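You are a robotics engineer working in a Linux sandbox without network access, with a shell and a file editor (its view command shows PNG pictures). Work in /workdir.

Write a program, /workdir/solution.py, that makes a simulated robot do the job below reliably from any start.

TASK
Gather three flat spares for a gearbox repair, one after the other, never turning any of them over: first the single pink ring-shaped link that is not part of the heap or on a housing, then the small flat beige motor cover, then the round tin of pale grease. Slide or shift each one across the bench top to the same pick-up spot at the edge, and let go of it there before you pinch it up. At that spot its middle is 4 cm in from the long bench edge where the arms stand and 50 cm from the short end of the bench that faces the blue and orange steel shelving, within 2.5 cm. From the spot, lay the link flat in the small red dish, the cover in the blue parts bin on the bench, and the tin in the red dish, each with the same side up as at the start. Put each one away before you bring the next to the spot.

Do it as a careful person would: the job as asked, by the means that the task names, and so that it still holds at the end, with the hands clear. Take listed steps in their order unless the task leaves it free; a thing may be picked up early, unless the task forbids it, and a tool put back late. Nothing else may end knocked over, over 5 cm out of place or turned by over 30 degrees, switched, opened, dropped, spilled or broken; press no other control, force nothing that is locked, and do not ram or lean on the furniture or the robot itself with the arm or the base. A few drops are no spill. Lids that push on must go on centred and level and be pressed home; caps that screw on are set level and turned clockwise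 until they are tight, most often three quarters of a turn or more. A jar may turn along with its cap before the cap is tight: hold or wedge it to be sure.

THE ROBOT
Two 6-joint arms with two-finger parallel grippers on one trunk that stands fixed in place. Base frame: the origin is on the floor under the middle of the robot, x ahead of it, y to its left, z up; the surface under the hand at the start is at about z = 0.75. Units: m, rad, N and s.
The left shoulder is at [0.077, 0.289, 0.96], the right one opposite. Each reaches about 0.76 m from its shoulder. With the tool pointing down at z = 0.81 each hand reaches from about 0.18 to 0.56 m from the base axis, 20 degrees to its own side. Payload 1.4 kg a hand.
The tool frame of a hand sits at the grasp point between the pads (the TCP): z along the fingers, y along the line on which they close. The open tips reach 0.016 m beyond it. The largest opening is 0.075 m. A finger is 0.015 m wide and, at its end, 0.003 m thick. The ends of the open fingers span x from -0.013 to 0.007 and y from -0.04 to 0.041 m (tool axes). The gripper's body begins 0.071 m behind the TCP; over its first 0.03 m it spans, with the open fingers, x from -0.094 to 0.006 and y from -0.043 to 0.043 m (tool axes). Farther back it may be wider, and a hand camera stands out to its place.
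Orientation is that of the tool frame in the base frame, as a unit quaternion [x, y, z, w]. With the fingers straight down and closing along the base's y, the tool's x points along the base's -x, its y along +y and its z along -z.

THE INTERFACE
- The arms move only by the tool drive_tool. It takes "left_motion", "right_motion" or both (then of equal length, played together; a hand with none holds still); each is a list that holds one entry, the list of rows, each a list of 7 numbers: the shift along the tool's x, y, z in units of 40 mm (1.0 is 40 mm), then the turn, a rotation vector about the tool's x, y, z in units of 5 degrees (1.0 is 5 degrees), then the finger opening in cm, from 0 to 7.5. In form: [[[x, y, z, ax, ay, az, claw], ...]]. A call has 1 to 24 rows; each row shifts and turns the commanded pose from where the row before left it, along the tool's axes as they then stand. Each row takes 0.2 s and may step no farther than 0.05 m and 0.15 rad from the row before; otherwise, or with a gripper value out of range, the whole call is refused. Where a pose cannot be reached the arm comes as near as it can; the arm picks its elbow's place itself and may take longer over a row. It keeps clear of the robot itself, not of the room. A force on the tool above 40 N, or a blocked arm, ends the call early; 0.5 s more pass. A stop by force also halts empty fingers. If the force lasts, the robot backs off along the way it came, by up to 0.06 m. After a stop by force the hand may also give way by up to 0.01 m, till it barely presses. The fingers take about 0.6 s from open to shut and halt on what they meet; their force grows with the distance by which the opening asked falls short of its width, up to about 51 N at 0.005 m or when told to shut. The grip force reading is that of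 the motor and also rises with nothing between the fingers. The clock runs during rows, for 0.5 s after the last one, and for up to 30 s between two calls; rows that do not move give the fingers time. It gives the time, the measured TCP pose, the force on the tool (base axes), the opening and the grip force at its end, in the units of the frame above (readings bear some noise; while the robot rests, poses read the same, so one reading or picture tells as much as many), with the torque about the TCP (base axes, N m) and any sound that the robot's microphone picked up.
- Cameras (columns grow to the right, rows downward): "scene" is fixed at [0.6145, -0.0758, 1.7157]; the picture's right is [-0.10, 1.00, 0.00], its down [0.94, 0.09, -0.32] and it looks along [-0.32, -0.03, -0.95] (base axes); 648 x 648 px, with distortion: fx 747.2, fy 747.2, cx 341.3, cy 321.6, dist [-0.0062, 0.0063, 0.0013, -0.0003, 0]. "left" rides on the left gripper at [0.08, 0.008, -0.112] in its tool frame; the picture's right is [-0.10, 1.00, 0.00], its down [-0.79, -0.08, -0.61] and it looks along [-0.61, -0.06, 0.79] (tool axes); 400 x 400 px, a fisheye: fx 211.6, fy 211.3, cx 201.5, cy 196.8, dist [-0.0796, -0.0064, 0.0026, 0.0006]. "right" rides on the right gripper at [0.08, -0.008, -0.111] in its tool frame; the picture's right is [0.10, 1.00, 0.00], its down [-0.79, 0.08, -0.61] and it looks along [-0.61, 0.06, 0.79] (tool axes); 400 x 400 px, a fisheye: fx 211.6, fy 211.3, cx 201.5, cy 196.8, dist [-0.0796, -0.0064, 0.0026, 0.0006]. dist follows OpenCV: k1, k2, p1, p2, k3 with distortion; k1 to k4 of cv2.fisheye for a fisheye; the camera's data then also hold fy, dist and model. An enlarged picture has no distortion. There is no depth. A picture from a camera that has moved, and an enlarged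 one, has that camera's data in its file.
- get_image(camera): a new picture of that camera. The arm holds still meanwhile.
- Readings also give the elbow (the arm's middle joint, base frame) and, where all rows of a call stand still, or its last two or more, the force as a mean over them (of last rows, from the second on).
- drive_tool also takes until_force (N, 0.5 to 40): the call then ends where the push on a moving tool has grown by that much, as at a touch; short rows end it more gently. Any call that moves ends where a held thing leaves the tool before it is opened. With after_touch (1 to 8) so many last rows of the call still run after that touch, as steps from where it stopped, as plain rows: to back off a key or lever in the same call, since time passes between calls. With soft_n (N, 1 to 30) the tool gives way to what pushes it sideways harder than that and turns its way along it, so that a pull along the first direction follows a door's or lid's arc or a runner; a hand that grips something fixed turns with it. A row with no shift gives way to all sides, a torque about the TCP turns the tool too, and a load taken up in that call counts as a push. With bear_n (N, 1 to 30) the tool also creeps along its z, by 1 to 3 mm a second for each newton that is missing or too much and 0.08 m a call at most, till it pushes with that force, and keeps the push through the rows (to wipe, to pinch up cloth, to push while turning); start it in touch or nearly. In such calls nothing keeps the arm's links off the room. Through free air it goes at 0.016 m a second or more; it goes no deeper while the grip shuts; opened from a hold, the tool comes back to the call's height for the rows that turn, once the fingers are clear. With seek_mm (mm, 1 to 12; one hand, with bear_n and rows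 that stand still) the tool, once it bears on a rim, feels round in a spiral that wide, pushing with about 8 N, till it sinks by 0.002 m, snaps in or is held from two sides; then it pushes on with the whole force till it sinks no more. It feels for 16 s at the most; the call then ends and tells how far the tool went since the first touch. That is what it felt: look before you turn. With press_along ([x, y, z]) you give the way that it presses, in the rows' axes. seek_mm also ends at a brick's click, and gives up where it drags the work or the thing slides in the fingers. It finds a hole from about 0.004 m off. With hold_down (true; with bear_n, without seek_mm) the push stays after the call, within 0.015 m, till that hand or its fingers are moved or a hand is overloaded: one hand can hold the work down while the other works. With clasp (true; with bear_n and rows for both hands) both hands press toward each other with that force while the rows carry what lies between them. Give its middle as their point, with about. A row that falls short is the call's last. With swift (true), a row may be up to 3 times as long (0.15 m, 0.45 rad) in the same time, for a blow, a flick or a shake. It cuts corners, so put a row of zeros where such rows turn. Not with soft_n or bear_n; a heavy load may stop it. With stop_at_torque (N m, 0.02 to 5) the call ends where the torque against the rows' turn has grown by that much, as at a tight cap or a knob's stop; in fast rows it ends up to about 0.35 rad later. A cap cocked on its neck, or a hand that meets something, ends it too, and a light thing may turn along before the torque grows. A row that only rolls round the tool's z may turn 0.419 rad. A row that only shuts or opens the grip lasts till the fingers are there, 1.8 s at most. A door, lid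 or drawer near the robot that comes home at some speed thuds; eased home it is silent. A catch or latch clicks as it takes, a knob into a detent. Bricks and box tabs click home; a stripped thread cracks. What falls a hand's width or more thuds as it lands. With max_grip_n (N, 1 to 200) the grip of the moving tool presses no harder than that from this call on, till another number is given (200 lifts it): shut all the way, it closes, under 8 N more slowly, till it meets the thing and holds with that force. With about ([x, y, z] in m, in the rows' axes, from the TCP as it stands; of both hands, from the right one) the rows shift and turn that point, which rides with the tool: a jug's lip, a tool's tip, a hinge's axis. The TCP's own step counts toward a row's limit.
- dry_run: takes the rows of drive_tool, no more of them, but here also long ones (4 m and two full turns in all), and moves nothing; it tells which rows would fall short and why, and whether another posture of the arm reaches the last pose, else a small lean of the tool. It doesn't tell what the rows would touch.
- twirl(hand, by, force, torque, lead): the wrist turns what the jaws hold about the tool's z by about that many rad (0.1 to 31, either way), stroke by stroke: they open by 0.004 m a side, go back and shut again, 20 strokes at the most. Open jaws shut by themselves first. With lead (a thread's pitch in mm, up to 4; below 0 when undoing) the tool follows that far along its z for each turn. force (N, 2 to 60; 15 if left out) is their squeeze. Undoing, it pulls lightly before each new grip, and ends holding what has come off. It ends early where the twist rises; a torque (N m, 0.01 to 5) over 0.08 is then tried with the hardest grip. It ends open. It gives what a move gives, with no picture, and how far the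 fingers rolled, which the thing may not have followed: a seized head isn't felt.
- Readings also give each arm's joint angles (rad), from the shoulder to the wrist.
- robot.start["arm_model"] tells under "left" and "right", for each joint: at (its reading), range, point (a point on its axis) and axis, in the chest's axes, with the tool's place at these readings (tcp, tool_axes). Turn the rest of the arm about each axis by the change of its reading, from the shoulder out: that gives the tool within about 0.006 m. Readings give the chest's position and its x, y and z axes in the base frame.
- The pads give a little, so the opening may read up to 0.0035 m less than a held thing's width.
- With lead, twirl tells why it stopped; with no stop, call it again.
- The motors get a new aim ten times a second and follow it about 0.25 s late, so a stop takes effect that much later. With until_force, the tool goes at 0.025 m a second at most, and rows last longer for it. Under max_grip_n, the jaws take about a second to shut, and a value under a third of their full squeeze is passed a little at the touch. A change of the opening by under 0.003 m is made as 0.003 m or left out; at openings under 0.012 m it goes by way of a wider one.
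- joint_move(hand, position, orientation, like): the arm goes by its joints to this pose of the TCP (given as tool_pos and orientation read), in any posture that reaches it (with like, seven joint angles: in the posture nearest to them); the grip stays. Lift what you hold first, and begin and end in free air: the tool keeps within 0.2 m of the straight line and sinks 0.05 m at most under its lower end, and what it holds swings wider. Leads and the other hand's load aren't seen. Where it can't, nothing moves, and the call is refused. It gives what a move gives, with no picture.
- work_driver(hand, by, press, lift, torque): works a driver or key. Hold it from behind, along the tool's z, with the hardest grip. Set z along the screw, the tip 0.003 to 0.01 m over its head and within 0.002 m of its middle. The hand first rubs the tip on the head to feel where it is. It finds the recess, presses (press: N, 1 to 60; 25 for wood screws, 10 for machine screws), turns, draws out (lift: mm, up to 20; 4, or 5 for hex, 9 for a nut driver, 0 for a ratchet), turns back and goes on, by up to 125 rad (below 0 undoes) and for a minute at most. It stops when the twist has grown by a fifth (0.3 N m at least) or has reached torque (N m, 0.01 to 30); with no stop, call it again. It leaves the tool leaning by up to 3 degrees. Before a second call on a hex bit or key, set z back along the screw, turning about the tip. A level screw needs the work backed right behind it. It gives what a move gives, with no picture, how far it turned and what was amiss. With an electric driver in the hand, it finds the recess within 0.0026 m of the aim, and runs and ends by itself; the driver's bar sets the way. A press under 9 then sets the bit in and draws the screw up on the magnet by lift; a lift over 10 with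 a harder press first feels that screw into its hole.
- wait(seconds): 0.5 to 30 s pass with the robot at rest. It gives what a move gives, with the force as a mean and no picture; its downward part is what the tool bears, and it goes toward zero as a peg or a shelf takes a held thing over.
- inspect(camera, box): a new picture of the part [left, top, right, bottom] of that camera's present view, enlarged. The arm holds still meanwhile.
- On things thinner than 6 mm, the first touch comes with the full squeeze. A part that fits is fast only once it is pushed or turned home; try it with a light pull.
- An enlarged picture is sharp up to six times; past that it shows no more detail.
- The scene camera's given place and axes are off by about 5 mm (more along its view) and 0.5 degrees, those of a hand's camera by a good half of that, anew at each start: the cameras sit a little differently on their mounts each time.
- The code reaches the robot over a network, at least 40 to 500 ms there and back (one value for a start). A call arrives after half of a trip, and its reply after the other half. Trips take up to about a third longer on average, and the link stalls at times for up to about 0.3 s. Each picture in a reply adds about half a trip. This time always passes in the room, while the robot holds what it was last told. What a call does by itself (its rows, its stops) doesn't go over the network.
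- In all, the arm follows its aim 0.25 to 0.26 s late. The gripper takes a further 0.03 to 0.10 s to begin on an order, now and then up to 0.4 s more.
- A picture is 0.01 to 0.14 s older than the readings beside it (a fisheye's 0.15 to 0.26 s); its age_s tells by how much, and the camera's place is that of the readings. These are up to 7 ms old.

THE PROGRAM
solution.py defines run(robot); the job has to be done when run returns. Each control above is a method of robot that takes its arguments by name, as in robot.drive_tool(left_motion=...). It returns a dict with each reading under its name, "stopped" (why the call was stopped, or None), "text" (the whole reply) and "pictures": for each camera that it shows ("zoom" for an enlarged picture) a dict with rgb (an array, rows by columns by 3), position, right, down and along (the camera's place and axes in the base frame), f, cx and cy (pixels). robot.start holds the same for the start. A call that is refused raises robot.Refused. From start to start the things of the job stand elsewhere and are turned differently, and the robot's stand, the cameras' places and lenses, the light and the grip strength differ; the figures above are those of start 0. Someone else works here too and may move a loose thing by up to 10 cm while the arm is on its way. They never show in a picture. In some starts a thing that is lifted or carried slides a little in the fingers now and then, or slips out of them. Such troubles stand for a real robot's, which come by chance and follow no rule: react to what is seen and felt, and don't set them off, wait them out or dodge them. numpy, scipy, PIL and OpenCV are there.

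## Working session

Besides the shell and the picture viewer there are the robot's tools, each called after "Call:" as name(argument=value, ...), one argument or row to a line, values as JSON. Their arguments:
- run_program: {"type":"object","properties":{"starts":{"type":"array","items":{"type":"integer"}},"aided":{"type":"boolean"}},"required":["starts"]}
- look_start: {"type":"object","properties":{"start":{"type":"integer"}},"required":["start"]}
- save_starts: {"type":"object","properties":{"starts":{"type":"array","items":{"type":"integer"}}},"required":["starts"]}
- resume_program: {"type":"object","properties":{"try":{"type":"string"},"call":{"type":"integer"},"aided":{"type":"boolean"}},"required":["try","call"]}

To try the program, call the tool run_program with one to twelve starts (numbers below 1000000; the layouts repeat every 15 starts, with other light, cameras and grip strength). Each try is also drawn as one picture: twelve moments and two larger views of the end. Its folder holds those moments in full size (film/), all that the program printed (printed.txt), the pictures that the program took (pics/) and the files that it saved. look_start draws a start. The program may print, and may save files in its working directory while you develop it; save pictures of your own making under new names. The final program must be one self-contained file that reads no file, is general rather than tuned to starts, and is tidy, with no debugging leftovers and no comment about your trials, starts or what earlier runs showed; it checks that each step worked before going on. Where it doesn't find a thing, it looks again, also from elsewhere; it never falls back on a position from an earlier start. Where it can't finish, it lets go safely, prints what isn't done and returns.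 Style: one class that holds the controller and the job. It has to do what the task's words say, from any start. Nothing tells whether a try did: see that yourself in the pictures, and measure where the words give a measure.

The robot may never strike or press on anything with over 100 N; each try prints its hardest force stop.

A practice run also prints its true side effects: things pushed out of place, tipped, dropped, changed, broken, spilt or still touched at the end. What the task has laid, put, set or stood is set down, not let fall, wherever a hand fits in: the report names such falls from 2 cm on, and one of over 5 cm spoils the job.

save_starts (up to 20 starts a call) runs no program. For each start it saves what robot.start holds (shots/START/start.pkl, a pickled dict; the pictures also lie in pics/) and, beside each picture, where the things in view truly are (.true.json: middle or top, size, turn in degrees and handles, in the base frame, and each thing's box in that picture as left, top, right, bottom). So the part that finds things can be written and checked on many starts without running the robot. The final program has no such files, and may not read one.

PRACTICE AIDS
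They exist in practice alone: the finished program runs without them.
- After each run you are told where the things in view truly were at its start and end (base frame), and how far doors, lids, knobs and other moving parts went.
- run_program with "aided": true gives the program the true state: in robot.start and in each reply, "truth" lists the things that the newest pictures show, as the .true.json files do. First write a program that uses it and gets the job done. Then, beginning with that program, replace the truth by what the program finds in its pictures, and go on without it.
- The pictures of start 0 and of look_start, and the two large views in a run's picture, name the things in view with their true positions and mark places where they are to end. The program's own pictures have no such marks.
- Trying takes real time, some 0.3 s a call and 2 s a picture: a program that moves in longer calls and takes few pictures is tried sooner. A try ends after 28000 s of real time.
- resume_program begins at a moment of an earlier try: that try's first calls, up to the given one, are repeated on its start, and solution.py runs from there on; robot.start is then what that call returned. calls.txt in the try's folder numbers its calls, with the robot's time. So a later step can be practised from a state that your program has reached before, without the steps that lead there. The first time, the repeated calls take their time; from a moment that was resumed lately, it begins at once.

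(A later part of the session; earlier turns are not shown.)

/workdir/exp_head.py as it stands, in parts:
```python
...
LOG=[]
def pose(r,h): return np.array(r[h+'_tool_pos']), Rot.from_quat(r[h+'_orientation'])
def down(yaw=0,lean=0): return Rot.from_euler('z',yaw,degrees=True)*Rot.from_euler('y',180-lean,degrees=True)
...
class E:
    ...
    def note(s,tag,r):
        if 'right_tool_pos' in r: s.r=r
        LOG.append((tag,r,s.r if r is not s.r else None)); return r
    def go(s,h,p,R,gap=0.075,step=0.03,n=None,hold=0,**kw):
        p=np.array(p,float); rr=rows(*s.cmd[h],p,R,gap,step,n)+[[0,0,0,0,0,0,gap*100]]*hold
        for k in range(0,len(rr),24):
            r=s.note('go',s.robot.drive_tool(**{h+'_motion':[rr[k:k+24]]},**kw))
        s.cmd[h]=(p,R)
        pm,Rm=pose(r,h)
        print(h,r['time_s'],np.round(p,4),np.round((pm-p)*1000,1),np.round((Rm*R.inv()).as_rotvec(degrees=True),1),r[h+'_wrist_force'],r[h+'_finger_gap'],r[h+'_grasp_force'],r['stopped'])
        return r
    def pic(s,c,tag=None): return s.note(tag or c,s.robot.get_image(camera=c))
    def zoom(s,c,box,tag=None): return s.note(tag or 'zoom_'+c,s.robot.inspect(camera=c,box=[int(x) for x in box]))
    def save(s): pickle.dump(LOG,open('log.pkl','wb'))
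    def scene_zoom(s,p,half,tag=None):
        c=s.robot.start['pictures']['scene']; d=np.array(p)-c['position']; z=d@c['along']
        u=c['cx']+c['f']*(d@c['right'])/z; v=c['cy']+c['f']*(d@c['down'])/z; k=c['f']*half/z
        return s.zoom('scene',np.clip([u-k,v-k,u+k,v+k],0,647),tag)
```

```bash
cd /workdir
cat > cstat.py <<'EOF'
import pickle, json, numpy as np, cv2
from scipy.spatial.transform import Rotation as Rot
def proj(p,X):
    d=(np.atleast_2d(X)-p['position'])@np.column_stack([p['right'],p['down'],p['along']])
    if p.get('model')=='fisheye':
        r=np.hypot(d[:,0],d[:,1]); t=np.arctan2(r,d[:,2]); k=p['dist']
        s=t*(1+k[0]*t**2+k[1]*t**4+k[2]*t**6+k[3]*t**8)/r
        return np.c_[p['cx']+p['f']*d[:,0]*s,p['cy']+p['fy']*d[:,1]*s]
    return np.c_[p['cx']+p['f']*d[:,0]/d[:,2],p['cy']+p['f']*d[:,1]/d[:,2]]
for cam in ['scene','left']:
  for i in range(20):
    p=pickle.load(open(f'shots/{i}/start.pkl','rb'))['pictures'][cam]
    im=p['rgb'].astype(float)+1
    T=json.load(open(f'shots/{i}/pics/000_{cam}.true.json'))['things']
    g=np.mgrid[0.33:0.6:0.01,-0.3:0.35:0.01].reshape(2,-1).T
    uv=np.round(proj(p,np.c_[g,np.full(len(g),.75)])).astype(int); ok=((uv>=0)&(uv<len(im))).all(1); c=im[uv[ok,1],uv[ok,0]]
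    c=c[c.min(1)>0.75*np.percentile(c.min(1),85)]; w=np.median(c,0)
    s=f'{cam} {i:2d} w{w.astype(int)}'
    for t in T:
        if 'box' in t and t['name'] in('crank link','motor cover','grease tin','reject dish','pin bin'):
            l,tp,r,b=t['box']; q=(im[max(tp,0):b,max(l,0):r]/w).reshape(-1,3)
            a=np.log(q[:,0]/q[:,1]); bb=np.log(q[:,2]/q[:,1]); m=np.hypot(a,bb)*(q.max(1)>.4)
            k=m>=np.percentile(m,88 if 'link' in t['name'] else 65)
            s+=f" {t['name'].split()[1]}({np.median(a[k]):.2f},{np.median(bb[k]):.2f},{np.median(q[k].max(1)):.2f})"
    print(s)
EOF
python3 cstat.py
```

```text
scene  0 w[193 204 208] link(0.64,0.04,0.94) cover(0.20,-0.45,1.01) tin(0.07,-0.19,1.16) dish(0.96,-0.14,0.69) bin(-0.34,0.48,0.71)
scene  1 w[210 213 224] link(0.49,0.04,0.90) cover(0.21,-0.46,0.99) tin(0.07,-0.17,1.15) bin(-0.27,0.45,0.74) dish(0.99,-0.13,0.71)
scene  2 w[194 204 209] link(0.59,0.04,0.97) cover(0.21,-0.48,0.99) tin(0.08,-0.18,1.17) dish(0.97,-0.13,0.73) bin(-0.27,0.45,0.73)
scene  3 w[197 204 201] link(0.63,0.04,0.76) cover(0.20,-0.49,0.88) tin(0.07,-0.18,1.05) bin(-0.15,0.31,0.59) dish(0.81,-0.11,0.70)
scene  4 w[210 202 199] link(0.62,0.04,0.79) cover(0.19,-0.40,0.96) tin(0.08,-0.18,1.10) dish(0.73,-0.09,0.79) bin(-0.28,0.47,0.67)
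scene  5 w[168 172 179] link(0.59,0.05,0.88) cover(0.20,-0.43,0.91) tin(0.08,-0.18,1.18) dish(1.31,-0.19,0.63) bin(-0.27,0.46,0.78)
scene  6 w[220 225 234] link(0.53,0.06,0.86) cover(0.20,-0.44,1.02) tin(0.06,-0.15,1.16) dish(0.96,-0.10,0.76) bin(-0.26,0.43,0.78)
scene  7 w[191 195 199] link(0.53,0.04,0.93) cover(0.20,-0.46,0.99) tin(0.07,-0.18,1.16) dish(0.93,-0.12,0.68) bin(-0.28,0.46,0.65)
scene  8 w[223 224 224] link(0.63,0.05,0.80) cover(0.20,-0.43,0.97) tin(0.07,-0.17,1.09) dish(0.98,-0.13,0.71) bin(-0.40,0.52,0.68)
scene  9 w[205 207 199] link(0.56,0.02,0.90) cover(0.18,-0.35,1.04) tin(0.07,-0.17,1.18) dish(0.97,-0.15,0.71)
scene 10 w[176 181 185] link(0.60,0.03,0.85) cover(0.21,-0.47,0.88) tin(0.07,-0.17,1.12) bin(-0.23,0.43,0.62) dish(0.89,-0.11,0.64)
scene 11 w[205 211 219] link(0.52,0.05,0.93) cover(0.20,-0.43,1.01) tin(0.07,-0.16,1.15) dish(1.03,-0.12,0.67) bin(-0.29,0.46,0.79)
scene 12 w[178 187 194] link(0.55,0.04,0.88) cover(0.21,-0.46,0.88) tin(0.08,-0.17,1.01) dish(0.93,-0.10,0.70) bin(-0.25,0.44,0.64)
scene 13 w[166 198 222] link(0.58,0.06,0.89) cover(0.20,-0.46,0.99) tin(0.08,-0.18,1.14) dish(0.91,-0.09,0.64) bin(-0.42,0.53,0.50)
scene 14 w[174 172 173] link(0.60,0.03,0.87) cover(0.20,-0.48,0.97) tin(0.08,-0.18,1.07) dish(1.00,-0.14,0.73) bin(-0.25,0.44,0.56)
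scene 15 w[177 183 182] link(0.54,0.03,0.94) cover(0.21,-0.50,0.86) tin(0.08,-0.18,1.16) dish(0.89,-0.12,0.67) bin(-0.30,0.47,0.72)
scene 16 w[203 205 201] link(0.51,0.03,0.85) cover(0.17,-0.32,1.05) tin(0.07,-0.18,1.13) bin(-0.25,0.43,0.60) dish(0.94,-0.14,0.64)
scene 17 w[224 212 199] link(0.53,0.02,0.96) cover(0.20,-0.49,1.00) tin(0.05,-0.18,1.13) dish(0.97,-0.15,0.76) bin(-0.29,0.46,0.72)
scene 18 w[171 182 192] link(0.69,0.05,0.88) cover(0.20,-0.48,0.93) tin(0.08,-0.19,1.12) bin(-0.28,0.45,0.69) dish(0.84,-0.10,0.71)
scene 19 w[198 216 235] link(0.56,0.05,0.85) cover(0.20,-0.45,0.96) tin(0.07,-0.18,1.13) dish(0.89,-0.10,0.64) bin(-0.27,0.45,0.71)
left  0 w[176 177 174] link(0.41,0.01,0.90) cover(0.16,-0.31,1.06) tin(0.06,-0.16,1.21) dish(0.87,-0.12,0.80) bin(-0.50,0.57,0.56)
left  1 w[210 212 233] cover(0.19,-0.41,0.98) tin(0.06,-0.16,1.15) bin(-0.49,0.57,0.52) dish(0.80,-0.08,0.59)
left  2 w[193 198 197] cover(0.18,-0.36,1.05) tin(0.06,-0.14,1.22) dish(0.82,-0.11,0.64) bin(0.03,-0.02,0.22)
left  3 w[204 217 221] link(0.45,0.02,0.72) cover(0.17,-0.34,0.92) tin(0.07,-0.18,1.07) bin(-0.46,0.54,0.48) dish(0.73,-0.09,0.79)
left  4 w[215 215 218] link(0.33,0.03,0.83) cover(0.18,-0.36,0.95) tin(0.07,-0.15,1.13) dish(0.80,-0.09,0.80) bin(-0.44,0.55,0.53)
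left  5 w[183 191 197] link(0.43,0.02,0.87) cover(0.20,-0.46,0.89) tin(0.07,-0.17,1.21) dish(0.83,-0.10,0.67) bin(-0.23,0.39,0.54)
left  6 w[225 234 245] cover(0.17,-0.33,1.04) tin(0.04,-0.10,1.14) dish(0.83,-0.06,0.63) bin(0.02,0.01,0.24)
left  7 w[199 210 218] cover(0.16,-0.28,1.09) tin(0.07,-0.15,1.18) dish(0.84,-0.09,0.79) bin(-0.43,0.55,0.51)
left  8 w[222 224 227] link(0.32,0.03,0.80) cover(0.15,-0.29,0.98) tin(0.06,-0.17,1.07) dish(0.71,-0.09,0.79) bin(-0.45,0.56,0.53)
left  9 w[195 198 193] link(0.45,0.02,0.80) cover(0.18,-0.37,1.05) tin(0.07,-0.17,1.14) dish(0.82,-0.11,0.72)
left 10 w[189 196 200] link(0.32,0.01,0.88) cover(0.20,-0.44,0.92) tin(0.08,-0.17,1.20) bin(-0.45,0.54,0.52) dish(0.82,-0.10,0.72)
left 11 w[191 200 212] cover(0.16,-0.32,1.02) tin(0.06,-0.14,1.13) dish(0.86,-0.04,0.57) bin(-0.45,0.56,0.50)
left 12 w[212 224 239] link(0.36,0.03,0.93) cover(0.19,-0.40,0.91) tin(0.08,-0.18,1.02) dish(0.78,-0.07,0.59) bin(-0.48,0.56,0.52)
left 13 w[191 190 190] cover(0.18,-0.34,1.05) tin(0.07,-0.17,1.17) dish(0.82,-0.10,0.60) bin(-0.46,0.56,0.48)
left 14 w[175 169 169] link(0.40,0.02,0.84) cover(0.15,-0.27,1.07) tin(0.07,-0.18,1.11) dish(1.04,-0.14,0.52) bin(-0.44,0.55,0.49)
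left 15 w[186 192 191] cover(0.18,-0.39,0.89) tin(0.07,-0.16,1.22) dish(0.89,-0.12,0.65) bin(-0.45,0.55,0.51)
left 16 w[231 231 223] cover(0.19,-0.42,0.99) tin(0.05,-0.16,1.10) bin(-0.48,0.57,0.53) dish(0.78,-0.11,0.78)
left 17 w[197 211 217] cover(0.16,-0.35,1.04) tin(0.02,-0.10,1.12) dish(0.83,-0.12,0.63) bin(0.01,-0.03,0.29)
left 18 w[173 190 204] link(0.35,0.02,0.79) cover(0.19,-0.41,0.89) tin(0.08,-0.18,1.11) bin(-0.49,0.56,0.52) dish(0.78,-0.07,0.74)
left 19 w[216 227 233] link(0.37,0.03,0.81) cover(0.19,-0.37,0.97) tin(0.07,-0.16,1.17) dish(0.82,-0.09,0.80) bin(-0.45,0.55,0.52)
```

```bash
cd /workdir; cat > v0.py <<'EOF'
import pickle, numpy as np, cv2
from types import SimpleNamespace as NS
from scipy.spatial.transform import Rotation as Rot
from scipy.optimize import least_squares
from scipy import ndimage
Z=0.75
def make_view(p):
    axes=Rot.from_matrix(np.column_stack([p['right'],p['down'],p['along']])).as_matrix()
    return NS(rgb=np.asarray(p['rgb']),pos=np.array(p['position'],float),axes=axes,f=np.array([p['f'],p.get('fy',p['f'])]),c=np.array([p['cx'],p['cy']])-OFF,
              model=p.get('model'),dist=np.array(p.get('dist',[]),float))
OFF=0.0
def project(v,X):
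    d=(np.atleast_2d(X)-v.pos)@v.axes
    if v.model=='fisheye':
        r=np.hypot(d[:,0],d[:,1])+1e-12; t=np.arctan2(r,d[:,2])
        xy=d[:,:2]*(t*np.polyval([*v.dist[::-1],1],t*t)/r)[:,None]
    else:
        xy=d[:,:2]/d[:,2:]
        if v.model=='radial':
            xy=cv2.projectPoints(d,np.zeros(3),np.zeros(3),np.eye(3),v.dist)[0][:,0]
    return xy*v.f+v.c
def rays(v,uv):
    xy=(np.atleast_2d(uv)-v.c)/v.f
    if v.model=='fisheye':
        r=np.hypot(*xy.T)+1e-12; t=r.copy()
        for _ in range(12): t=r/np.polyval([*v.dist[::-1],1],t*t)
        return np.c_[xy*(np.sin(t)/r)[:,None],np.cos(t)]
    if v.model=='radial': xy=cv2.undistortPoints(xy[:,None].astype(float),np.eye(3),v.dist)[:,0]
    d=np.c_[xy,np.ones(len(xy))]
    return d/np.linalg.norm(d,axis=1,keepdims=True)
def on_plane(v,uv,z):
    d=rays(v,uv)@v.axes.T
    return v.pos+d*((z-v.pos[2])/d[:,2])[:,None]
def ortho(v,c,yaw,half,res,z):
    n=int(2*half/res); g=(np.arange(n)-(n-1)/2)*res
    a,b=np.meshgrid(g,-g); cs,sn=np.cos(yaw),np.sin(yaw)
    X=np.c_[(c[0]+a*cs-b*sn).ravel(),(c[1]+a*sn+b*cs).ravel(),np.full(n*n,z)]
    uv=project(v,X).reshape(n,n,2).astype(np.float32)
    return cv2.remap(v.rgb,uv,None,cv2.INTER_CUBIC)
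EOF
python3 - <<'EOF'
import sys; sys.path.insert(0,'/workdir')
from v0 import *
rowsi=[]
for s in (0,2,4):
    L=pickle.load(open(f'/workdir/runs/004_start{s}/log.pkl','rb'))
    T={t['name']:t for t in L[0][1]['truth'] if 'centre' in t}
    ims=[]
    for tag,r,_ in L:
        if tag in T:
            v=make_view(r['pictures']['zoom']); t=T[tag]; half={'crank link':.02,'motor cover':.04,'grease tin':.04,'reject dish':.08,'pin bin':.16}[tag]
            im=ortho(v,t['centre'],np.radians(t['yaw']),half,half/200,t['foot_top_z'][1]).copy()
            for k in range(0,400,50): im[k,::4]=0; im[::4,k]=0
            ims.append(im)
    rowsi.append(np.hstack(ims))
cv2.imwrite('/workdir/view/h.png',np.vstack(rowsi)[...,::-1])
EOF
```

```text
(no output)
```

View /workdir/view/h.png

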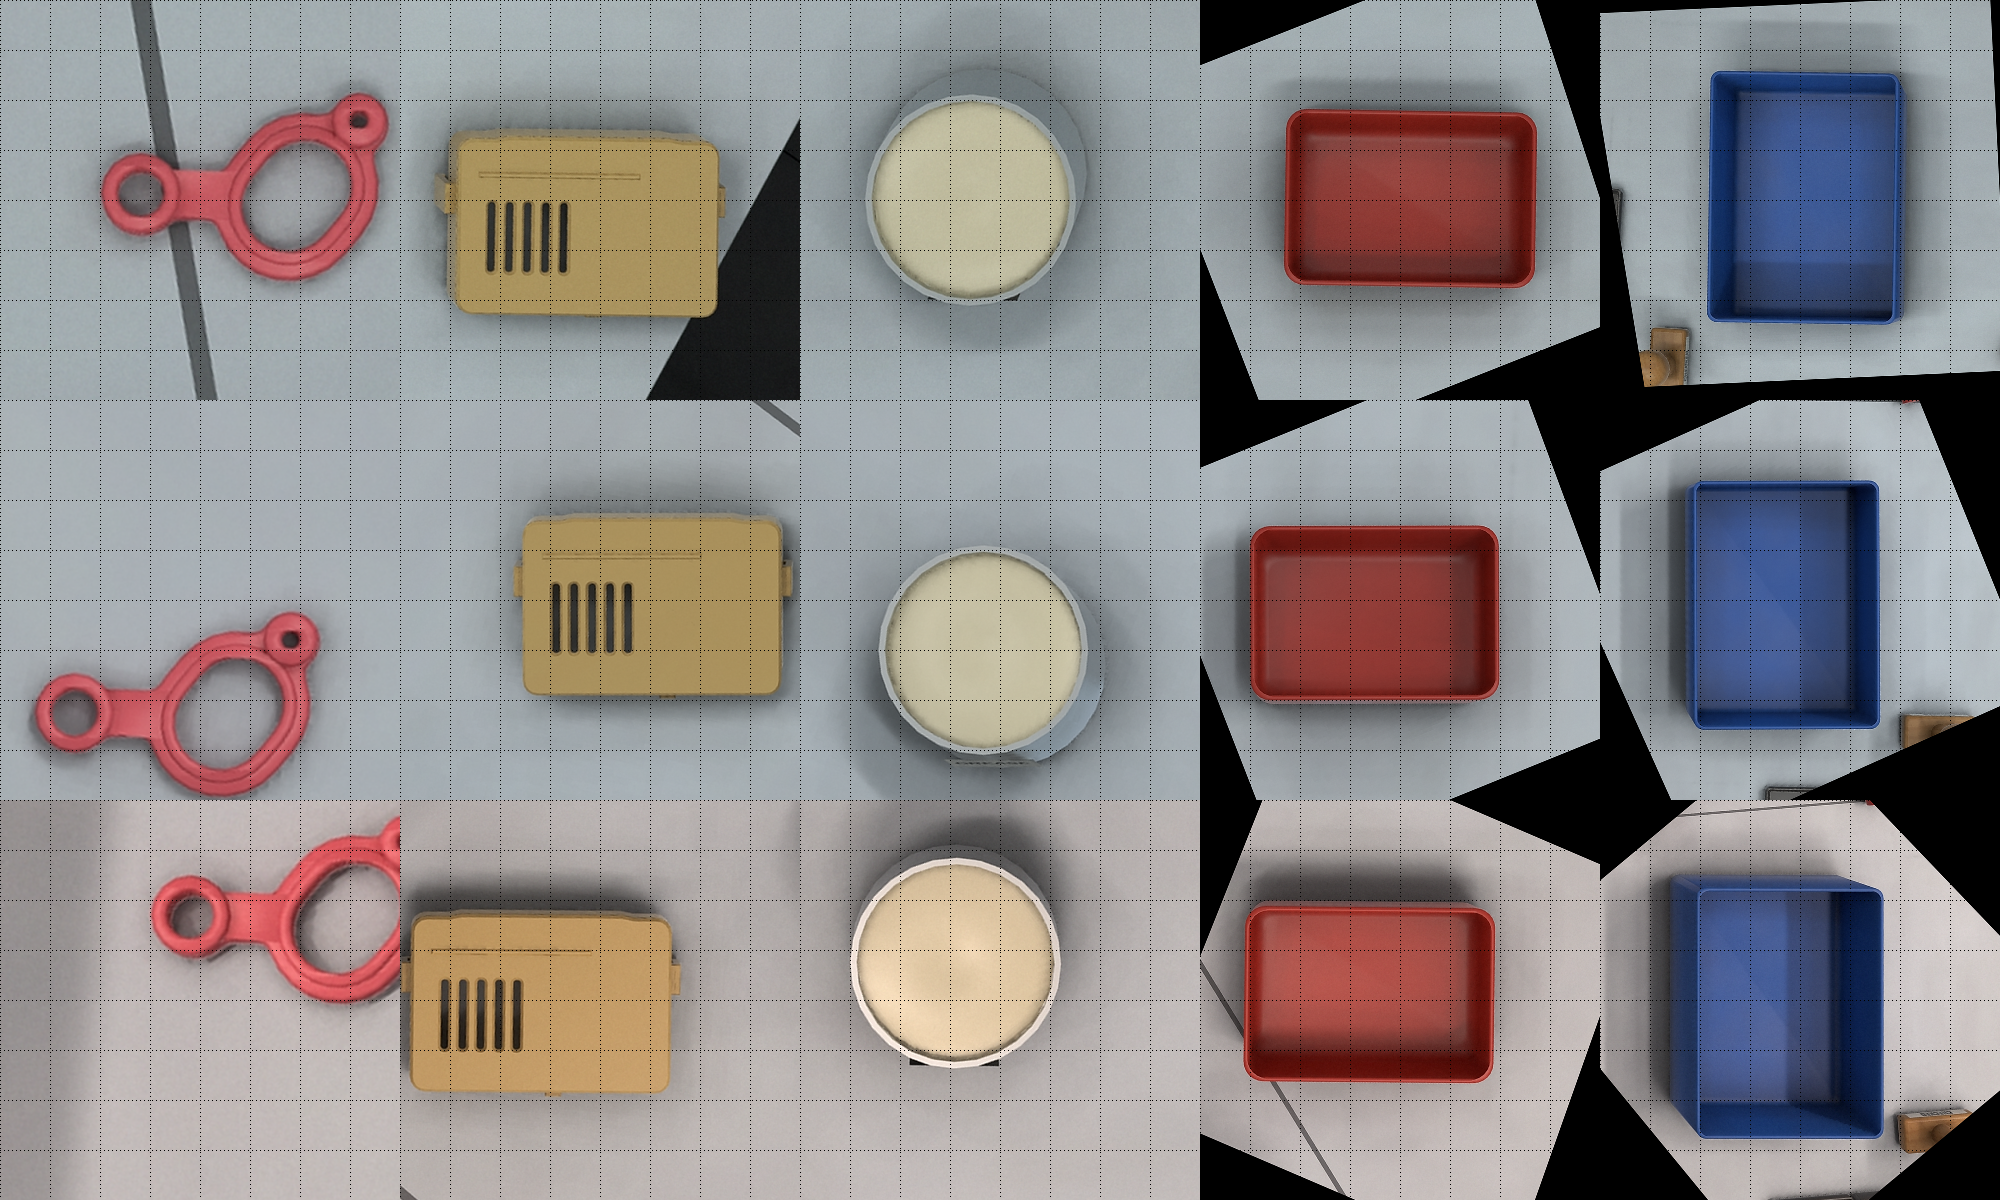

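```bash
cd /workdir; cat > v1.py <<'EOF'
from v0 import *
def rrect(l,w,r,z,n=5):
    out=[]
    for k,(sx,sy) in enumerate(((1,1),(-1,1),(-1,-1),(1,-1))):
        a=np.linspace(0,np.pi/2,n)+k*np.pi/2
        out.append(np.c_[sx*(l/2-r)+r*np.cos(a),sy*(w/2-r)+r*np.sin(a),np.full(n,z)])
    return np.vstack(out)
def oval(x,y,a,b,t,z,n=24):
    s=np.linspace(0,2*np.pi,n,endpoint=False); u,w=a*np.cos(s),b*np.sin(s)
    return np.c_[x+u*np.cos(t)-w*np.sin(t),y+u*np.sin(t)+w*np.cos(t),np.full(n,z)]
BODY={'dish':np.vstack([rrect(.1,.07,.008,.025),rrect(.1,.07,.008,.023),rrect(.094,.064,.008,0.001)]),
 'bin':np.vstack([rrect(.15,.2,.008,.075),rrect(.15,.2,.008,.072),rrect(.142,.192,.008,0.001)]),
 'cover':np.vstack([rrect(.052,.0355,.002,.012),rrect(.052,.0355,.002,0)]),
 'tin':oval(0,0,.0194,.0194,0,.019,32),
 'link':np.vstack([oval(-.0104,-.0006,.0039,.0039,0,.0015),oval(.0115,.0067,.0027,.0027,0,.0015),oval(.0053,-.0009,.0089,.0076,.9,.0015)])}
NAME={'crank link':'link','motor cover':'cover','grease tin':'tin','reject dish':'dish','pin bin':'bin'}
def place(name,q):
    c,s=np.cos(q[2]),np.sin(q[2])
    return BODY[name]@np.array([[c,s,0],[-s,c,0],[0,0,1]])+[q[0],q[1],Z]
def outside(V,pos,d):
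    e=V-pos; flat=(e[:,:2]/-e[:,2:]).astype(np.float32)
    e=e[cv2.convexHull(flat,returnPoints=False)[:,0]]
    n=np.cross(e,np.roll(e,-1,0)); n/=np.linalg.norm(n,axis=1,keepdims=True)+1e-15
    n*=-np.sign(n@e.mean(0))[:,None]
    return (d@n.T).max(1)
def colours(v,white=None):
    im=v.rgb.astype(np.float32)+4
    if white is None:
        g=np.mgrid[0.33:0.6:0.01,-0.3:0.35:0.01].reshape(2,-1).T
        uv=np.round(project(v,np.c_[g,np.full(len(g),Z)])).astype(int); ok=((uv>=0)&(uv<len(im))).all(1); c=im[uv[ok,1],uv[ok,0]]
        c=c[c.min(1)>0.75*np.percentile(c.min(1),85)]; white=np.median(c,0)
    v.white=white; q=np.log(im/white); v.a=q[...,0]-q[...,1]; v.b=q[...,2]-q[...,1]; v.l=np.exp(q.max(2))
def score(v,name):
    if name in('dish','link'): return np.where(v.b>-0.6*v.a-0.05,v.a,0),(0.33 if name=='dish' else 0.2)
    if name=='bin': return np.where(v.b>0.05,v.b-v.a,0),0.4
    return np.where((v.b<-v.a+0.03)&(v.l>0.4),v.a-v.b,0),(0.28 if name=='cover' else 0.12)
def outline(v,name,q):
    s,thr=score(v,name); s=s.astype(np.float32)
    m=(s>thr)&(v.l>0.12)
    lab,n=ndimage.label(m,np.ones((3,3)))
    uv=project(v,place(name,q)); reg=np.zeros(m.shape,np.uint8); cv2.fillConvexPoly(reg,cv2.convexHull(np.round(uv).astype(np.int32)),1)
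    reg=cv2.dilate(reg,np.ones((25,25)))
    cnt=np.bincount(lab[reg>0],minlength=n+1); tot=np.bincount(lab.ravel()); cnt[0]=0
    mean=ndimage.mean(s,lab,np.arange(n+1))
    if name=='tin': cnt[mean>0.33]=0
    if name=='link': cnt[mean>0.7]=0
    if name=='dish': cnt[mean<0.6]=0
    if cnt.max()<12: return np.zeros((0,2))
    blob=(lab==cnt.argmax()).astype(np.uint8)
    c=max(cv2.findContours(blob,cv2.RETR_EXTERNAL,cv2.CHAIN_APPROX_NONE)[0],key=len)[:,0]
    if name=='link': c=cv2.convexHull(c)[:,0]
    sm=cv2.GaussianBlur(ndimage.binary_fill_holes(blob).astype(np.float32),(0,0),1.5); gy,gx=np.gradient(sm)
    nn=-np.c_[gx[c[:,1],c[:,0]],gy[c[:,1],c[:,0]]]; nn/=np.linalg.norm(nn,axis=1,keepdims=True)+1e-9
    at=lambda im,p: ndimage.map_coordinates(im,[p[:,1],p[:,0]],order=1,cval=0)
    s0,s1=at(s,c*1.),at(s,c+1.5*nn); p=c+nn*np.clip(1.5*(s0-thr)/(s0-s1+1e-6),0,1.2)[:,None]
    ok=(at(v.l,p+3*nn)>0.38)&(at(v.l,p+5*nn)>0.38)
    p=p[ok]
    return p[::max(1,len(p)//80)]
def fit_thing(v,name,q,uv):
    d=rays(v,uv)@v.axes.T
    r=least_squares(lambda x: np.r_[outside(place(name,x),v.pos,d)*v.f[0],(x[2]-q[2])*.1],q,loss='soft_l1',f_scale=1.5,x_scale=[.01,.01,.2],diff_step=1e-4)
    return r.x,np.median(r.fun),np.median(abs(r.fun))
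def edge_points(v,x0,ys,w=0.04):
    xs=np.arange(-w,w,0.0005)+x0; out=[]
    for y in ys:
        uv=project(v,np.c_[xs,np.full(len(xs),y),np.full(len(xs),Z)])
        if uv.min()<2 or uv.max()>len(v.l)-3:
            k=((uv>2)&(uv<len(v.l)-3)).all(1); uv=uv[k]
            if len(uv)<20: continue
        l=ndimage.map_coordinates(v.l,[uv[:,1],uv[:,0]],order=1)
        hi=np.median(l[-10:])
        k=np.nonzero(l<0.7*hi)[0]
        if hi<0.55 or not len(k) or k[-1]>len(l)-12: continue
        i=k[-1]
        if l[max(0,i-30):i+1].min()<0.03: continue
        out.append(uv[i]+(uv[i+1]-uv[i])*(0.7*hi-l[i])/(l[i+1]-l[i]))
    return np.array(out).reshape(-1,2)
def fit_cam(v,things,obs,edge,euv):
    D={k:rays(v,u) for k,u in obs.items() if len(u)}; V={k:place(k,things[k]) for k in D}; de=rays(v,euv) if len(euv) else np.zeros((0,3))
    def res(x,parts=False):
        pos=v.pos+x[:3]; A=Rot.from_rotvec(x[3:]).as_matrix()@v.axes
        o={k:outside(V[k],pos,D[k]@A.T)*v.f[0] for k in D}
        n=np.cross(edge[0]-pos,edge[1]-pos); o['edge']=de@A.T@n/np.linalg.norm(n)*v.f[0]
        if parts: return o
        return np.concatenate([*o.values(),x[:3]/0.02,x[3:]/0.2])
    x=np.zeros(6)
    for fs,loss in((3,'soft_l1'),(0.7,'cauchy')):
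        x=least_squares(res,x,loss=loss,f_scale=fs,x_scale=[.01]*3+[.05]*3,diff_step=None).x
    return x,res(x,True)
if __name__=='__main__':
  import sys
  ALL=[]
  for s in (0,2,4):
    L=pickle.load(open(f'/workdir/runs/004_start{s}/log.pkl','rb'))
    T={NAME[t['name']]:np.array([*t['centre'][:2],np.radians(t['yaw'])]) for t in L[0][1]['truth'] if 'centre' in t and t['name'] in NAME}
    ex=[t for t in L[0][1]['truth'] if 'strip' in t['name']][0]['top'][0]-0.135
    edge=np.array([[ex,-.3,Z],[ex,.3,Z]])
    for tag,r,rd in L:
        if tag in('scene','left','right'):
            v=make_view(r['pictures'][tag]); colours(v)
            obs={k:outline(v,k,T[k]) for k in T}; euv=edge_points(v,ex,np.arange(-.4,.5,.02))
            x,o=fit_cam(v,T,obs,edge,euv)
            if tag=='scene': print(s,'scene',np.round(x[:3]*1000,1),np.round(np.degrees(x[3:]),2),{k:(len(a),round(float(np.median(a)),2),round(float(np.median(abs(a))),2)) for k,a in o.items() if len(a)}); continue
            p=np.array(rd[tag+'_tool_pos']); R=Rot.from_quat(rd[tag+'_orientation']); tip=p+R.apply([0,0,.016])
            dt=v.pos+x[:3]+Rot.from_rotvec(x[3:]).apply(tip-v.pos)-tip
            ALL.append((s,tag,p,R,rd[tag+'_joint angles'],x,dt))
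            if s==int(sys.argv[1]): print(tag[0],np.round(p,2),'tip',np.round(dt*1000,1),'rot',np.round(np.degrees(x[3:]),1),' '.join(f'{k[0]}{len(a)}:{np.median(abs(a)):.1f}' for k,a in o.items() if len(a)))
  pickle.dump(ALL,open('err.pkl','wb'))
EOF
time python3 v1.py 0
```

```text
0 scene [-4.3 -2.8 -3.7] [ 0.04 -0.28  0.6 ] {'link': (10, 0.38, 0.38), 'cover': (92, -0.38, 0.4), 'tin': (83, 0.36, 0.36), 'dish': (82, 0.22, 0.22), 'bin': (86, 0.25, 0.28), 'edge': (33, 0.13, 0.23)}
r [ 0.33 -0.15  0.86] tip [4.3 3.9 5.9] rot [ 1.6  0.9 -0.3] l7:0.5 c111:0.4 t58:0.7 d48:0.3 b64:0.3 e30:2.1
r [ 0.33 -0.05  0.86] tip [-3.2  7.3 -0.2] rot [ 2.3 -1.6 -1.1] l10:0.3 c129:0.2 t78:0.6 d130:1.3 b118:0.3 e32:0.1
r [ 0.33 -0.05  0.81] tip [-2.6  7.5  0. ] rot [ 2.2 -1.4 -1. ] l11:0.5 c84:0.4 t88:0.7 d123:1.4 b84:0.3 e26:0.1
r [ 0.33 -0.05  0.85] tip [-3.4  8.1  0.1] rot [ 2.2 -1.4 -1. ] l12:0.4 c137:0.3 t82:0.7 d126:1.3 b136:0.4 e32:0.2
r [ 0.4  -0.05  0.86] tip [-3.3  7.   1. ] rot [ 2.2 -1.5 -1. ] l13:0.3 c114:0.4 t89:0.7 d136:1.3 b84:0.4 e21:0.3
r [ 0.33 -0.05  0.85] tip [-2.7  7.  -0.5] rot [ 2.2 -1.4 -1.2] l11:0.3 c133:0.3 t79:0.7 d125:1.3 b132:0.4 e34:0.1
r [0.33 0.05 0.86] tip [-3.1  7.6 -0.5] rot [ 2.2 -0.9 -1.1] l11:0.5 c116:1.0 t96:0.4 d117:0.4 b96:0.2 e32:0.3
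r [ 0.33 -0.05  0.86] tip [-3.9  8.1 -0. ] rot [ 2.2 -1.4 -1. ] l11:0.3 c133:0.3 t81:0.6 d128:1.5 b127:0.3 e33:0.1
r [ 0.33 -0.05  0.86] tip [-4.4  6.5 -1.5] rot [ 2.2 -1.4 -1.1] l11:0.5 c129:0.6 t43:0.2 d90:0.8 b93:1.0 e35:0.7
r [ 0.33 -0.05  0.86] tip [-4.1  5.7 -0.6] rot [ 1.4 -1.1 -1.1] l15:0.9 c128:0.7 t74:0.3 d83:0.5 b34:0.5 e25:0.7
r [ 0.33 -0.05  0.86] tip [-3.9  8.2 -0.5] rot [ 2.1 -1.5 -0.9] l10:0.4 c135:0.3 t80:0.7 d127:1.4 b123:0.3 e33:0.2
r [ 0.33 -0.05  0.86] tip [-1.1  9.3  1.4] rot [ 1.7 -1.3 -0.8] l11:0.5 c137:0.3 t95:0.4 d133:0.9 b78:0.2 e23:0.2
r [ 0.33 -0.05  0.86] tip [-2.7  7.3 -0.2] rot [ 2.2 -1.6 -1.2] l13:0.4 c127:0.3 t80:0.6 d121:1.3 b124:0.3 e33:0.1
r [ 0.33 -0.05  0.86] tip [-4.1  7.3  0.7] rot [ 2.3 -1.2 -0.8] l12:0.4 c139:0.3 t79:0.8 d123:1.4 b118:0.3 e26:0.2
r [ 0.33 -0.05  0.86] tip [-4.   8.2 -0.3] rot [ 2.2 -1.7 -0.9] l12:0.5 c131:0.3 t80:0.6 d127:1.2 b113:0.3 e32:0.1
r [ 0.33 -0.05  0.86] tip [-1.7  8.5 -2.3] rot [ 2.1 -2.  -1.3] l11:0.3 c127:0.2 t80:0.7 d118:1.7 b85:0.3 e30:0.1
r [ 0.47 -0.05  0.87] tip [-4.7  4.6  0.7] rot [ 2.3 -1.9 -0.6] l13:0.4 c73:0.6 t76:0.4 d97:0.4 b84:0.7 e5:1.1
r [ 0.52 -0.07  0.87] tip [-3.1  2.7  2.1] rot [ 2.4 -1.7 -0.2] l13:0.4 t47:0.3 d101:0.4 b86:0.3
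r [ 0.26 -0.1   0.86] tip [-2.6  8.2 -0.6] rot [ 2.3 -1.6 -1.2] l9:0.2 c101:0.3 t60:0.6 d64:1.2 b87:0.5 e34:0.0
l [0.33 0.15 0.86] tip [-2.4 -0.4  0.7] rot [-1.  -1.   0.4] l9:0.2 c90:0.6 t83:0.2 d28:0.6 b97:0.3 e34:0.1
l [0.33 0.05 0.86] tip [-3.4 -1.3  1.8] rot [-0.5 -1.3  0.5] l8:0.3 c107:1.1 t94:0.5 d158:0.5 b101:0.2 e35:0.2
l [0.33 0.05 0.81] tip [-3.1 -1.6  2. ] rot [-0.8 -1.1  0.4] l4:1.0 c138:0.8 t113:0.4 d98:0.5 b98:0.3 e27:0.2
l [0.33 0.05 0.86] tip [-3.3 -1.5  1.9] rot [-0.5 -1.2  0.5] l5:0.1 c112:1.0 t95:0.5 d114:0.2 b98:0.2 e33:0.2
l [0.4  0.05 0.86] tip [-4.9 -3.2  2. ] rot [-0.3 -1.7  0.3] l12:0.3 c112:0.4 t109:0.7 d132:0.2 b118:0.3 e18:0.6
l [0.33 0.05 0.86] tip [-3.  -1.   1.9] rot [-0.5 -1.2  0.5] l7:0.4 c111:0.9 t97:0.5 d145:0.4 b93:0.2 e33:0.3
l [ 0.33 -0.05  0.86] tip [-3.6 -2.   0.4] rot [-0.6 -1.2  0.5] l12:0.3 c121:0.3 t80:0.7 d95:1.4 b132:0.2 e33:0.2
l [0.33 0.05 0.86] tip [-4.1 -2.4  1.7] rot [-0.4 -1.2  0.4] l4:0.3 c110:1.0 t97:0.5 d122:0.3 b92:0.2 e34:0.3
l [0.33 0.05 0.86] tip [-1.2 -0.1 -0.3] rot [-1.4 -0.5  0.4] l9:0.3 c130:0.5 t94:0.2 d66:0.7 b46:0.2 e20:0.8
l [0.33 0.05 0.86] tip [-2.7 -1.1  0.2] rot [-0.6 -1.3  0.6] c101:0.8 t106:0.6 d155:0.3 b133:0.3 e24:0.8
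l [0.33 0.05 0.86] tip [-4.4 -2.4  1.4] rot [-0.3 -1.3  0.2] l6:0.2 c109:1.1 t92:0.4 d119:0.3 b91:0.1 e33:0.2
l [0.33 0.05 0.86] tip [-3.4 -3.   2.3] rot [-0.7 -1.   0.2] l14:0.4 c140:0.3 t96:0.8 d66:0.4 b104:0.8 e31:0.2
l [0.33 0.05 0.86] tip [-3.  -1.1  1.6] rot [-0.4 -1.4  0.6] l8:0.4 c106:1.2 t95:0.5 d141:0.5 b105:0.2 e33:0.2
l [0.33 0.05 0.86] tip [-5.6 -1.6  1.6] rot [-0.5 -1.3  0.5] l12:0.4 c116:1.0 t94:0.2 d124:0.3 b81:0.2 e27:0.3
l [0.33 0.05 0.86] tip [-4.5 -2.1  1.3] rot [-0.4 -1.4  0.4] l7:0.4 c108:1.3 t85:0.3 d154:0.5 b99:0.2 e34:0.3
l [0.33 0.05 0.86] tip [-1.3 -1.9 -1.2] rot [-1.1 -1.3  0.3] c115:0.6 t86:0.5 d74:0.9 b108:0.4 e30:0.1
l [0.47 0.05 0.87] tip [-5.8 -2.5  2.4] rot [-0.3 -2.1  0.2] l12:0.4 c72:0.5 t106:0.5 d83:0.5 b146:0.4 e3:0.4
l [0.52 0.07 0.87] tip [-4.9 -0.3  4.3] rot [-0.4 -1.   0.3] l11:0.3 t37:0.2 d83:0.3 b92:0.3
l [0.26 0.1  0.86] tip [-3.  -1.5  0.3] rot [-0.6 -1.6  0.4] c96:0.9 t72:0.2 d86:0.6 b94:0.2 e39:0.2
2 scene [7.8 8.3 4.5] [-0.24 -0.17  0.11] {'link': (13, 0.21, 0.21), 'cover': (113, -0.06, 0.18), 'tin': (78, 0.39, 0.39), 'dish': (108, -0.0, 0.17), 'bin': (81, 0.13, 0.23), 'edge': (41, 0.11, 0.12)}
4 scene [ 3.1  6.1 -1.9] [ 0.08 -0.25  0.39] {'link': (13, 0.41, 0.41), 'cover': (119, -0.08, 0.19), 'tin': (91, 0.2, 0.31), 'dish': (86, 0.13, 0.18), 'bin': (100, 0.02, 0.18), 'edge': (36, 0.2, 0.2)}
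real	0m16.441s
user	0m15.186s
sys	0m0.540s
```

```bash
cd /workdir; cat > kin.py <<'EOF'
import pickle, numpy as np
from scipy.spatial.transform import Rotation as Rot
from scipy.optimize import least_squares
def fk(m,q):
    R=np.eye(3); t=np.zeros(3)
    for j in (0,1,3,4,5,6):
        Q=Rot.from_rotvec(np.array(m['axis'][j])*(q[j]-m['at'][j])).as_matrix(); pt=np.array(m['point'][j])
        t=t+R@(pt-Q@pt); R=R@Q
    return t+R@m['tcp']+[0,0,.96],Rot.from_matrix(R@np.array(m['tool_axes']).T)
if __name__=='__main__':
  A=pickle.load(open('err.pkl','rb'))
  for s in (0,2,4):
    M=pickle.load(open(f'runs/004_start{s}/log.pkl','rb'))[0][1]['arm_model']
    for h in('right','left'):
        D=[a for a in A if a[0]==s and a[1]==h]; m=M[h]
        e=np.array([np.r_[fk(m,a[4])[0]-a[2],(fk(m,a[4])[1]*a[3].inv()).as_rotvec()] for a in D])
        print(s,h,'fk err',np.round(abs(e).max(0)*1000,1))
        Y=np.array([np.r_[a[6]*1000,np.degrees(a[5][3:])] for a in D])
        print('  median',np.round(np.median(Y,0),1),'mad',np.round(np.median(abs(Y-np.median(Y,0)),0),2))
        def res(x):
            o=[]
            for a,y in zip(D,Y):
                p0,R0=fk(m,a[4]); p1,R1=fk(m,np.array(a[4])+np.insert(x[:6],2,0))
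                o.append(np.r_[(p1+R1.apply(x[6:9]+[0,0,.016])-p0-R0.apply([0,0,.016]))*1000-y[:3],(np.degrees((R1*R0.inv()).as_rotvec())-y[3:])*3])
            return np.r_[np.ravel(o),x[:6]/.03,x[6:]/.003]
        r=least_squares(res,np.zeros(9),loss='soft_l1')
        print('  offs',np.round(np.degrees(r.x[:6]),1),np.round(r.x[6:]*1000,1),'res mad',np.round(np.median(abs(r.fun[:-9].reshape(-1,6)),0)/[1,1,1,3,3,3],2))
EOF
python3 kin.py
```

```text
0 right fk err [0.6 0.4 0.4 2.3 1.4 1.9]
  median [-3.2  7.3 -0.2  2.2 -1.4 -1. ] mad [0.64 0.82 0.36 0.07 0.17 0.12]
  offs [ 0.3 -1.1  2.  -3.3 -0.8  1.3] [ 4.2  0.2 -1.6] res mad [0.81 0.69 0.41 0.15 0.15 0.12]
0 left fk err [0.4 0.7 0.6 2.6 2.9 1.9]
  median [-3.4 -1.6  1.6 -0.5 -1.3  0.4] mad [0.74 0.51 0.36 0.11 0.09 0.08]
  offs [ 0.5 -0.9  1.6 -1.9  0.4  0.9] [ 2.6  1.2 -3. ] res mad [0.86 0.42 0.38 0.1  0.16 0.08]
2 right fk err [0.6 0.5 0.4 2.6 2.2 2.3]
  median [  3.7 -10.2   3.3  -1.5   0.4   1.2] mad [1.15 1.42 2.77 0.32 0.7  0.1 ]
  offs [-0.5  0.3 -0.8  1.8  1.1 -1.7] [-2.3 -1.8 -2.2] res mad [0.82 1.12 2.59 0.37 0.69 0.12]
2 left fk err [0.7 0.5 0.6 2.1 2.8 2.6]
  median [-2.2 11.2 -0.6 -0.3  2.9 -4.4] mad [1.27 1.27 1.24 0.21 0.31 0.08]
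  offs [-1.4  0.7 -0.7  2.3 -1.9 -5.8] [-0.5  0.3  1.3] res mad [0.97 1.42 1.43 0.13 0.26 0.08]
4 right fk err [0.5 0.6 0.6 2.1 2.6 2.1]
  median [-2.4 -0.7  3.2 -0.2 -0.2 -2. ] mad [0.79 0.87 0.5  0.31 0.16 0.13]
  offs [-0.1 -0.2  1.  -0.8  0.3  1.9] [ 1.9  0.7 -6.4] res mad [0.83 0.87 0.3  0.19 0.15 0.14]
4 left fk err [0.6 0.7 0.4 1.9 2.8 3.4]
  median [ 3.   7.2 -0.6  2.1  0.3  0.6] mad [0.81 0.82 0.44 0.09 0.17 0.12]
  offs [-0.3  0.8 -0.6  1.3  1.5  0.2] [-2.3 -0.1 -2. ] res mad [0.68 1.12 0.49 0.14 0.17 0.12]
```

```bash
cd /workdir; cat exp_head.py > solution.py; cat >> solution.py <<'EOF'
def run(robot):
    e=E(robot)
    e.go('left',[0.25,0.45,1.0],down())
    c=robot.start['pictures']['scene']['position']
    p=np.array([c[0]+0.03,c[1],1.15])
    e.go('right',[0.4,-0.2,1.03],down(0,30))
    e.go('right',p,down(0,90),hold=1)
    for roll in (0,-90,90):
      for gap in (0.075,0.0):
        R=down(0,90)*Rot.from_euler('z',roll,degrees=True)
        e.go('right',p,R,gap,hold=4)
        e.scene_zoom(p-[0.06,0,0],0.11,f'side{roll}_{gap}')
        e.scene_zoom(p,0.05,f'tip{roll}_{gap}')
    e.go('right',[0.4,-0.2,1.03],down(0,30))
    e.go('right',[0.38,-0.3,0.88],down(0,0))
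    for h in('right','left'):
      if h=='left': e.go(h,[0.38,0.3,0.88],down(0,0))
      for gap in (0.075,0.05,0.025,0.0):
        e.go(h,e.cmd[h][0],down(),gap,hold=4); e.zoom(h,[130,110,270,250],f'hand_{h}_{gap}'); e.pic(h,f'full_{h}_{gap}')
    e.save()
EOF
```

```text
(no output)
```

Call:
run_program(
  starts=[2],
)

```text
start 2: the program ran to its end; ended at 50 s after 49 calls; force stops 0; side effects: none; picture: runs/005_start2/film.png
truly, at the start (base frame, m): crank link middle [0.466, -0.074, 0.752], turned -53.0 degrees; bare bench strip top [0.445, 0.3, 0.75], turned 90.0 degrees; reject dish top [0.535, 0.091, 0.754], turned 3.0 degrees; motor cover middle [0.383, 0.01, 0.756], turned -143.0 degrees; pin bin top [0.606, -0.209, 0.754], turned 1.0 degrees; grease tin middle [0.385, 0.112, 0.76], turned -42.0 degrees; reject dish middle [0.535, 0.091, 0.762], turned 3.0 degrees; pin bin middle [0.606, -0.209, 0.787], turned 1.0 degrees
truly, at the end (base frame, m): crank link middle [0.466, -0.074, 0.752], turned -53.0 degrees; bare bench strip top [0.445, 0.3, 0.75], turned 90.0 degrees; reject dish top [0.535, 0.091, 0.754], turned 3.0 degrees; motor cover middle [0.383, 0.01, 0.756], turned -143.0 degrees; pin bin top [0.606, -0.209, 0.754], turned 1.0 degrees; grease tin middle [0.385, 0.112, 0.76], turned -42.0 degrees; pin bin middle [0.606, -0.209, 0.787], turned 1.0 degrees; reject dish middle [0.535, 0.091, 0.762], turned 3.0 degrees; bare housing middle [0.661, 0.446, 0.761], turned 81.0 degrees; ink pad middle [0.675, -0.425, 0.758], turned 90.0 degrees; rubber stamp middle [0.75, -0.32, 0.789], turned -180.0 degrees; marker pen middle [0.71, 0.03, 0.759], turned 102.0 degrees
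left 3.0 [0.25 0.45 1.  ] [-3.4 -1.   0.1] [0.3 0.5 0.1] [-3.1, -1.7, -2.4] 0.0749 0.1 None
right 4.6 [ 0.4  -0.2   1.03] [-0.4  2.1 -1.8] [0.1 0.5 0.1] [2.3, 1.7, 0.7] 0.0749 0.1 None
right 7.1 [ 0.4596 -0.1534  1.15  ] [-0.2 -1.2  5.8] [ 0.6 -0.6 -0.1] [1.9, -1.1, 1.7] 0.0749 0.0 None
right 8.7 [ 0.4596 -0.1534  1.15  ] [-0.1 -1.   5.5] [ 0.6 -0.6 -0.1] [1.2, -1.4, 2.3] 0.0749 0.0 None
right 10.9 [ 0.4596 -0.1534  1.15  ] [ 0.  -1.8  3. ] [ 0.2 -0.2 -0.2] [-0.9, -1.3, -0.1] 0.0 44.3 None
right 15.2 [ 0.4596 -0.1534  1.15  ] [ 0.4 -0.6  4.6] [ 0.6 -0.2 -0.1] [-0.2, -0.7, 1.0] 0.0749 0.0 None
right 17.4 [ 0.4596 -0.1534  1.15  ] [ 0.1 -0.5  3.8] [ 0.5 -0.3 -0.1] [-0.6, -0.3, 1.1] 0.0 45.6 None
right 24.6 [ 0.4596 -0.1534  1.15  ] [-0.7  0.8  2.4] [-0.2 -0.2 -0.2] [0.3, 1.4, 1.4] 0.0749 0.0 None
right 26.8 [ 0.4596 -0.1534  1.15  ] [-0.6  0.5  2.5] [ 0.2 -0.2 -0.3] [-1.1, 1.3, 1.6] 0.0 45.7 None
right 30.6 [ 0.4  -0.2   1.03] [-0.2  0.5  1. ] [ 0.5 -0.6 -0.4] [1.8, -0.6, 1.1] 0.0749 0.1 None
right 32.7 [ 0.38 -0.3   0.88] [-0.4  0.4  1.3] [-0.1 -0.6 -0. ] [0.5, 1.1, 0.5] 0.0749 0.1 None
right 34.2 [ 0.38 -0.3   0.88] [-0.5  0.2  1.2] [-0.1 -0.5 -0. ] [-2.8, 0.1, 0.2] 0.0749 0.1 None
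right 36.2 [ 0.38 -0.3   0.88] [-0.6  0.2  0. ] [-0.2 -0.2 -0. ] [-2.7, -0.5, -0.1] 0.05 0.0 None
right 38.2 [ 0.38 -0.3   0.88] [-0.5  0.1  0. ] [-0.2 -0.2 -0. ] [-0.4, 1.1, 0.4] 0.0248 0.1 None
right 40.2 [ 0.38 -0.3   0.88] [-0.4  0.   0. ] [-0.2 -0.2 -0. ] [-0.2, 0.6, 0.6] 0.0 46.0 None
left 42.6 [0.38 0.3  0.88] [-3.3  1.5  2.1] [-0.1  0.  -0.2] [-6.6, 1.3, -0.3] 0.0749 0.0 None
left 44.2 [0.38 0.3  0.88] [-3.4  1.1  1.7] [-0.2  0.1 -0.2] [-4.5, 0.2, -0.4] 0.0749 0.0 None
left 46.2 [0.38 0.3  0.88] [-2.8  0.7  2.2] [-0.2  0.   0.1] [-4.1, 0.4, 0.0] 0.05 0.1 None
left 48.2 [0.38 0.3  0.88] [-2.5  1.   2.2] [-0.2  0.   0.1] [-4.1, 0.1, 0.1] 0.0248 0.0 None
left 50.2 [0.38 0.3  0.88] [-2.4  0.8  2.2] [-0.2 -0.1  0.1] [-2.7, 0.5, 0.8] 0.0 46.6 None
```

```bash
cd /workdir; python3 - <<'EOF'
from v0 import *
L=pickle.load(open('runs/005_start2/log.pkl','rb'))
D={t:(r,rd) for t,r,rd in L}
def toolview(tag,ax,half,cz,off=0):
    r,rd=D[tag]; v=make_view(r['pictures']['zoom']); p=np.array(rd['right_tool_pos']); R=Rot.from_quat(rd['right_orientation'])
    v.pos=v.pos+np.array([7.8,8.3,4.5])/1000; v.axes=Rot.from_rotvec([-.24,-.17,.11],degrees=True).as_matrix()@v.axes
    n=500; g=(np.arange(n)-n/2)*2*half/n; a,b=np.meshgrid(g,g); X=np.zeros((n*n,3)); X[:,ax]=a.ravel()+off; X[:,2]=b.ravel()+cz
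    im=cv2.remap(v.rgb,project(v,R.apply(X)+p).reshape(n,n,2).astype(np.float32),None,cv2.INTER_CUBIC)
    im=(255*(im/255.)**0.6).astype(np.uint8)
    for k in range(0,n,50): im[k,::5]=(255,255,0); im[::5,k]=(255,255,0)
    cv2.putText(im,f'{tag} grid {half*200:.0f}mm c=({off},{cz})',(5,15),0,.5,(0,255,0),1)
    return im
a=[toolview('side0_0.075',1,.1,-.06),toolview('side0_0.0',1,.1,-.06),toolview('side90_0.0',0,.1,-.06,-.02),toolview('side-90_0.0',0,.1,-.06,-.02)]
b=[toolview('tip0_0.075',1,.05,0),toolview('tip0_0.0',1,.05,0),toolview('tip90_0.0',0,.05,0),toolview('tip-90_0.0',0,.05,0)]
cv2.imwrite('view/h.png',np.vstack([np.hstack(a),np.hstack(b)])[...,::-1])
c=[cv2.resize((255*(D[f'hand_{h}_{g}'][0]['pictures']['zoom']['rgb']/255.)**.6).astype(np.uint8),(400,400)) for h in('right',) for g in(0.075,0.05,0.025,0.0)]
cv2.imwrite('view/h2.png',np.hstack(c)[...,::-1])
EOF
```

```text
(no output)
```

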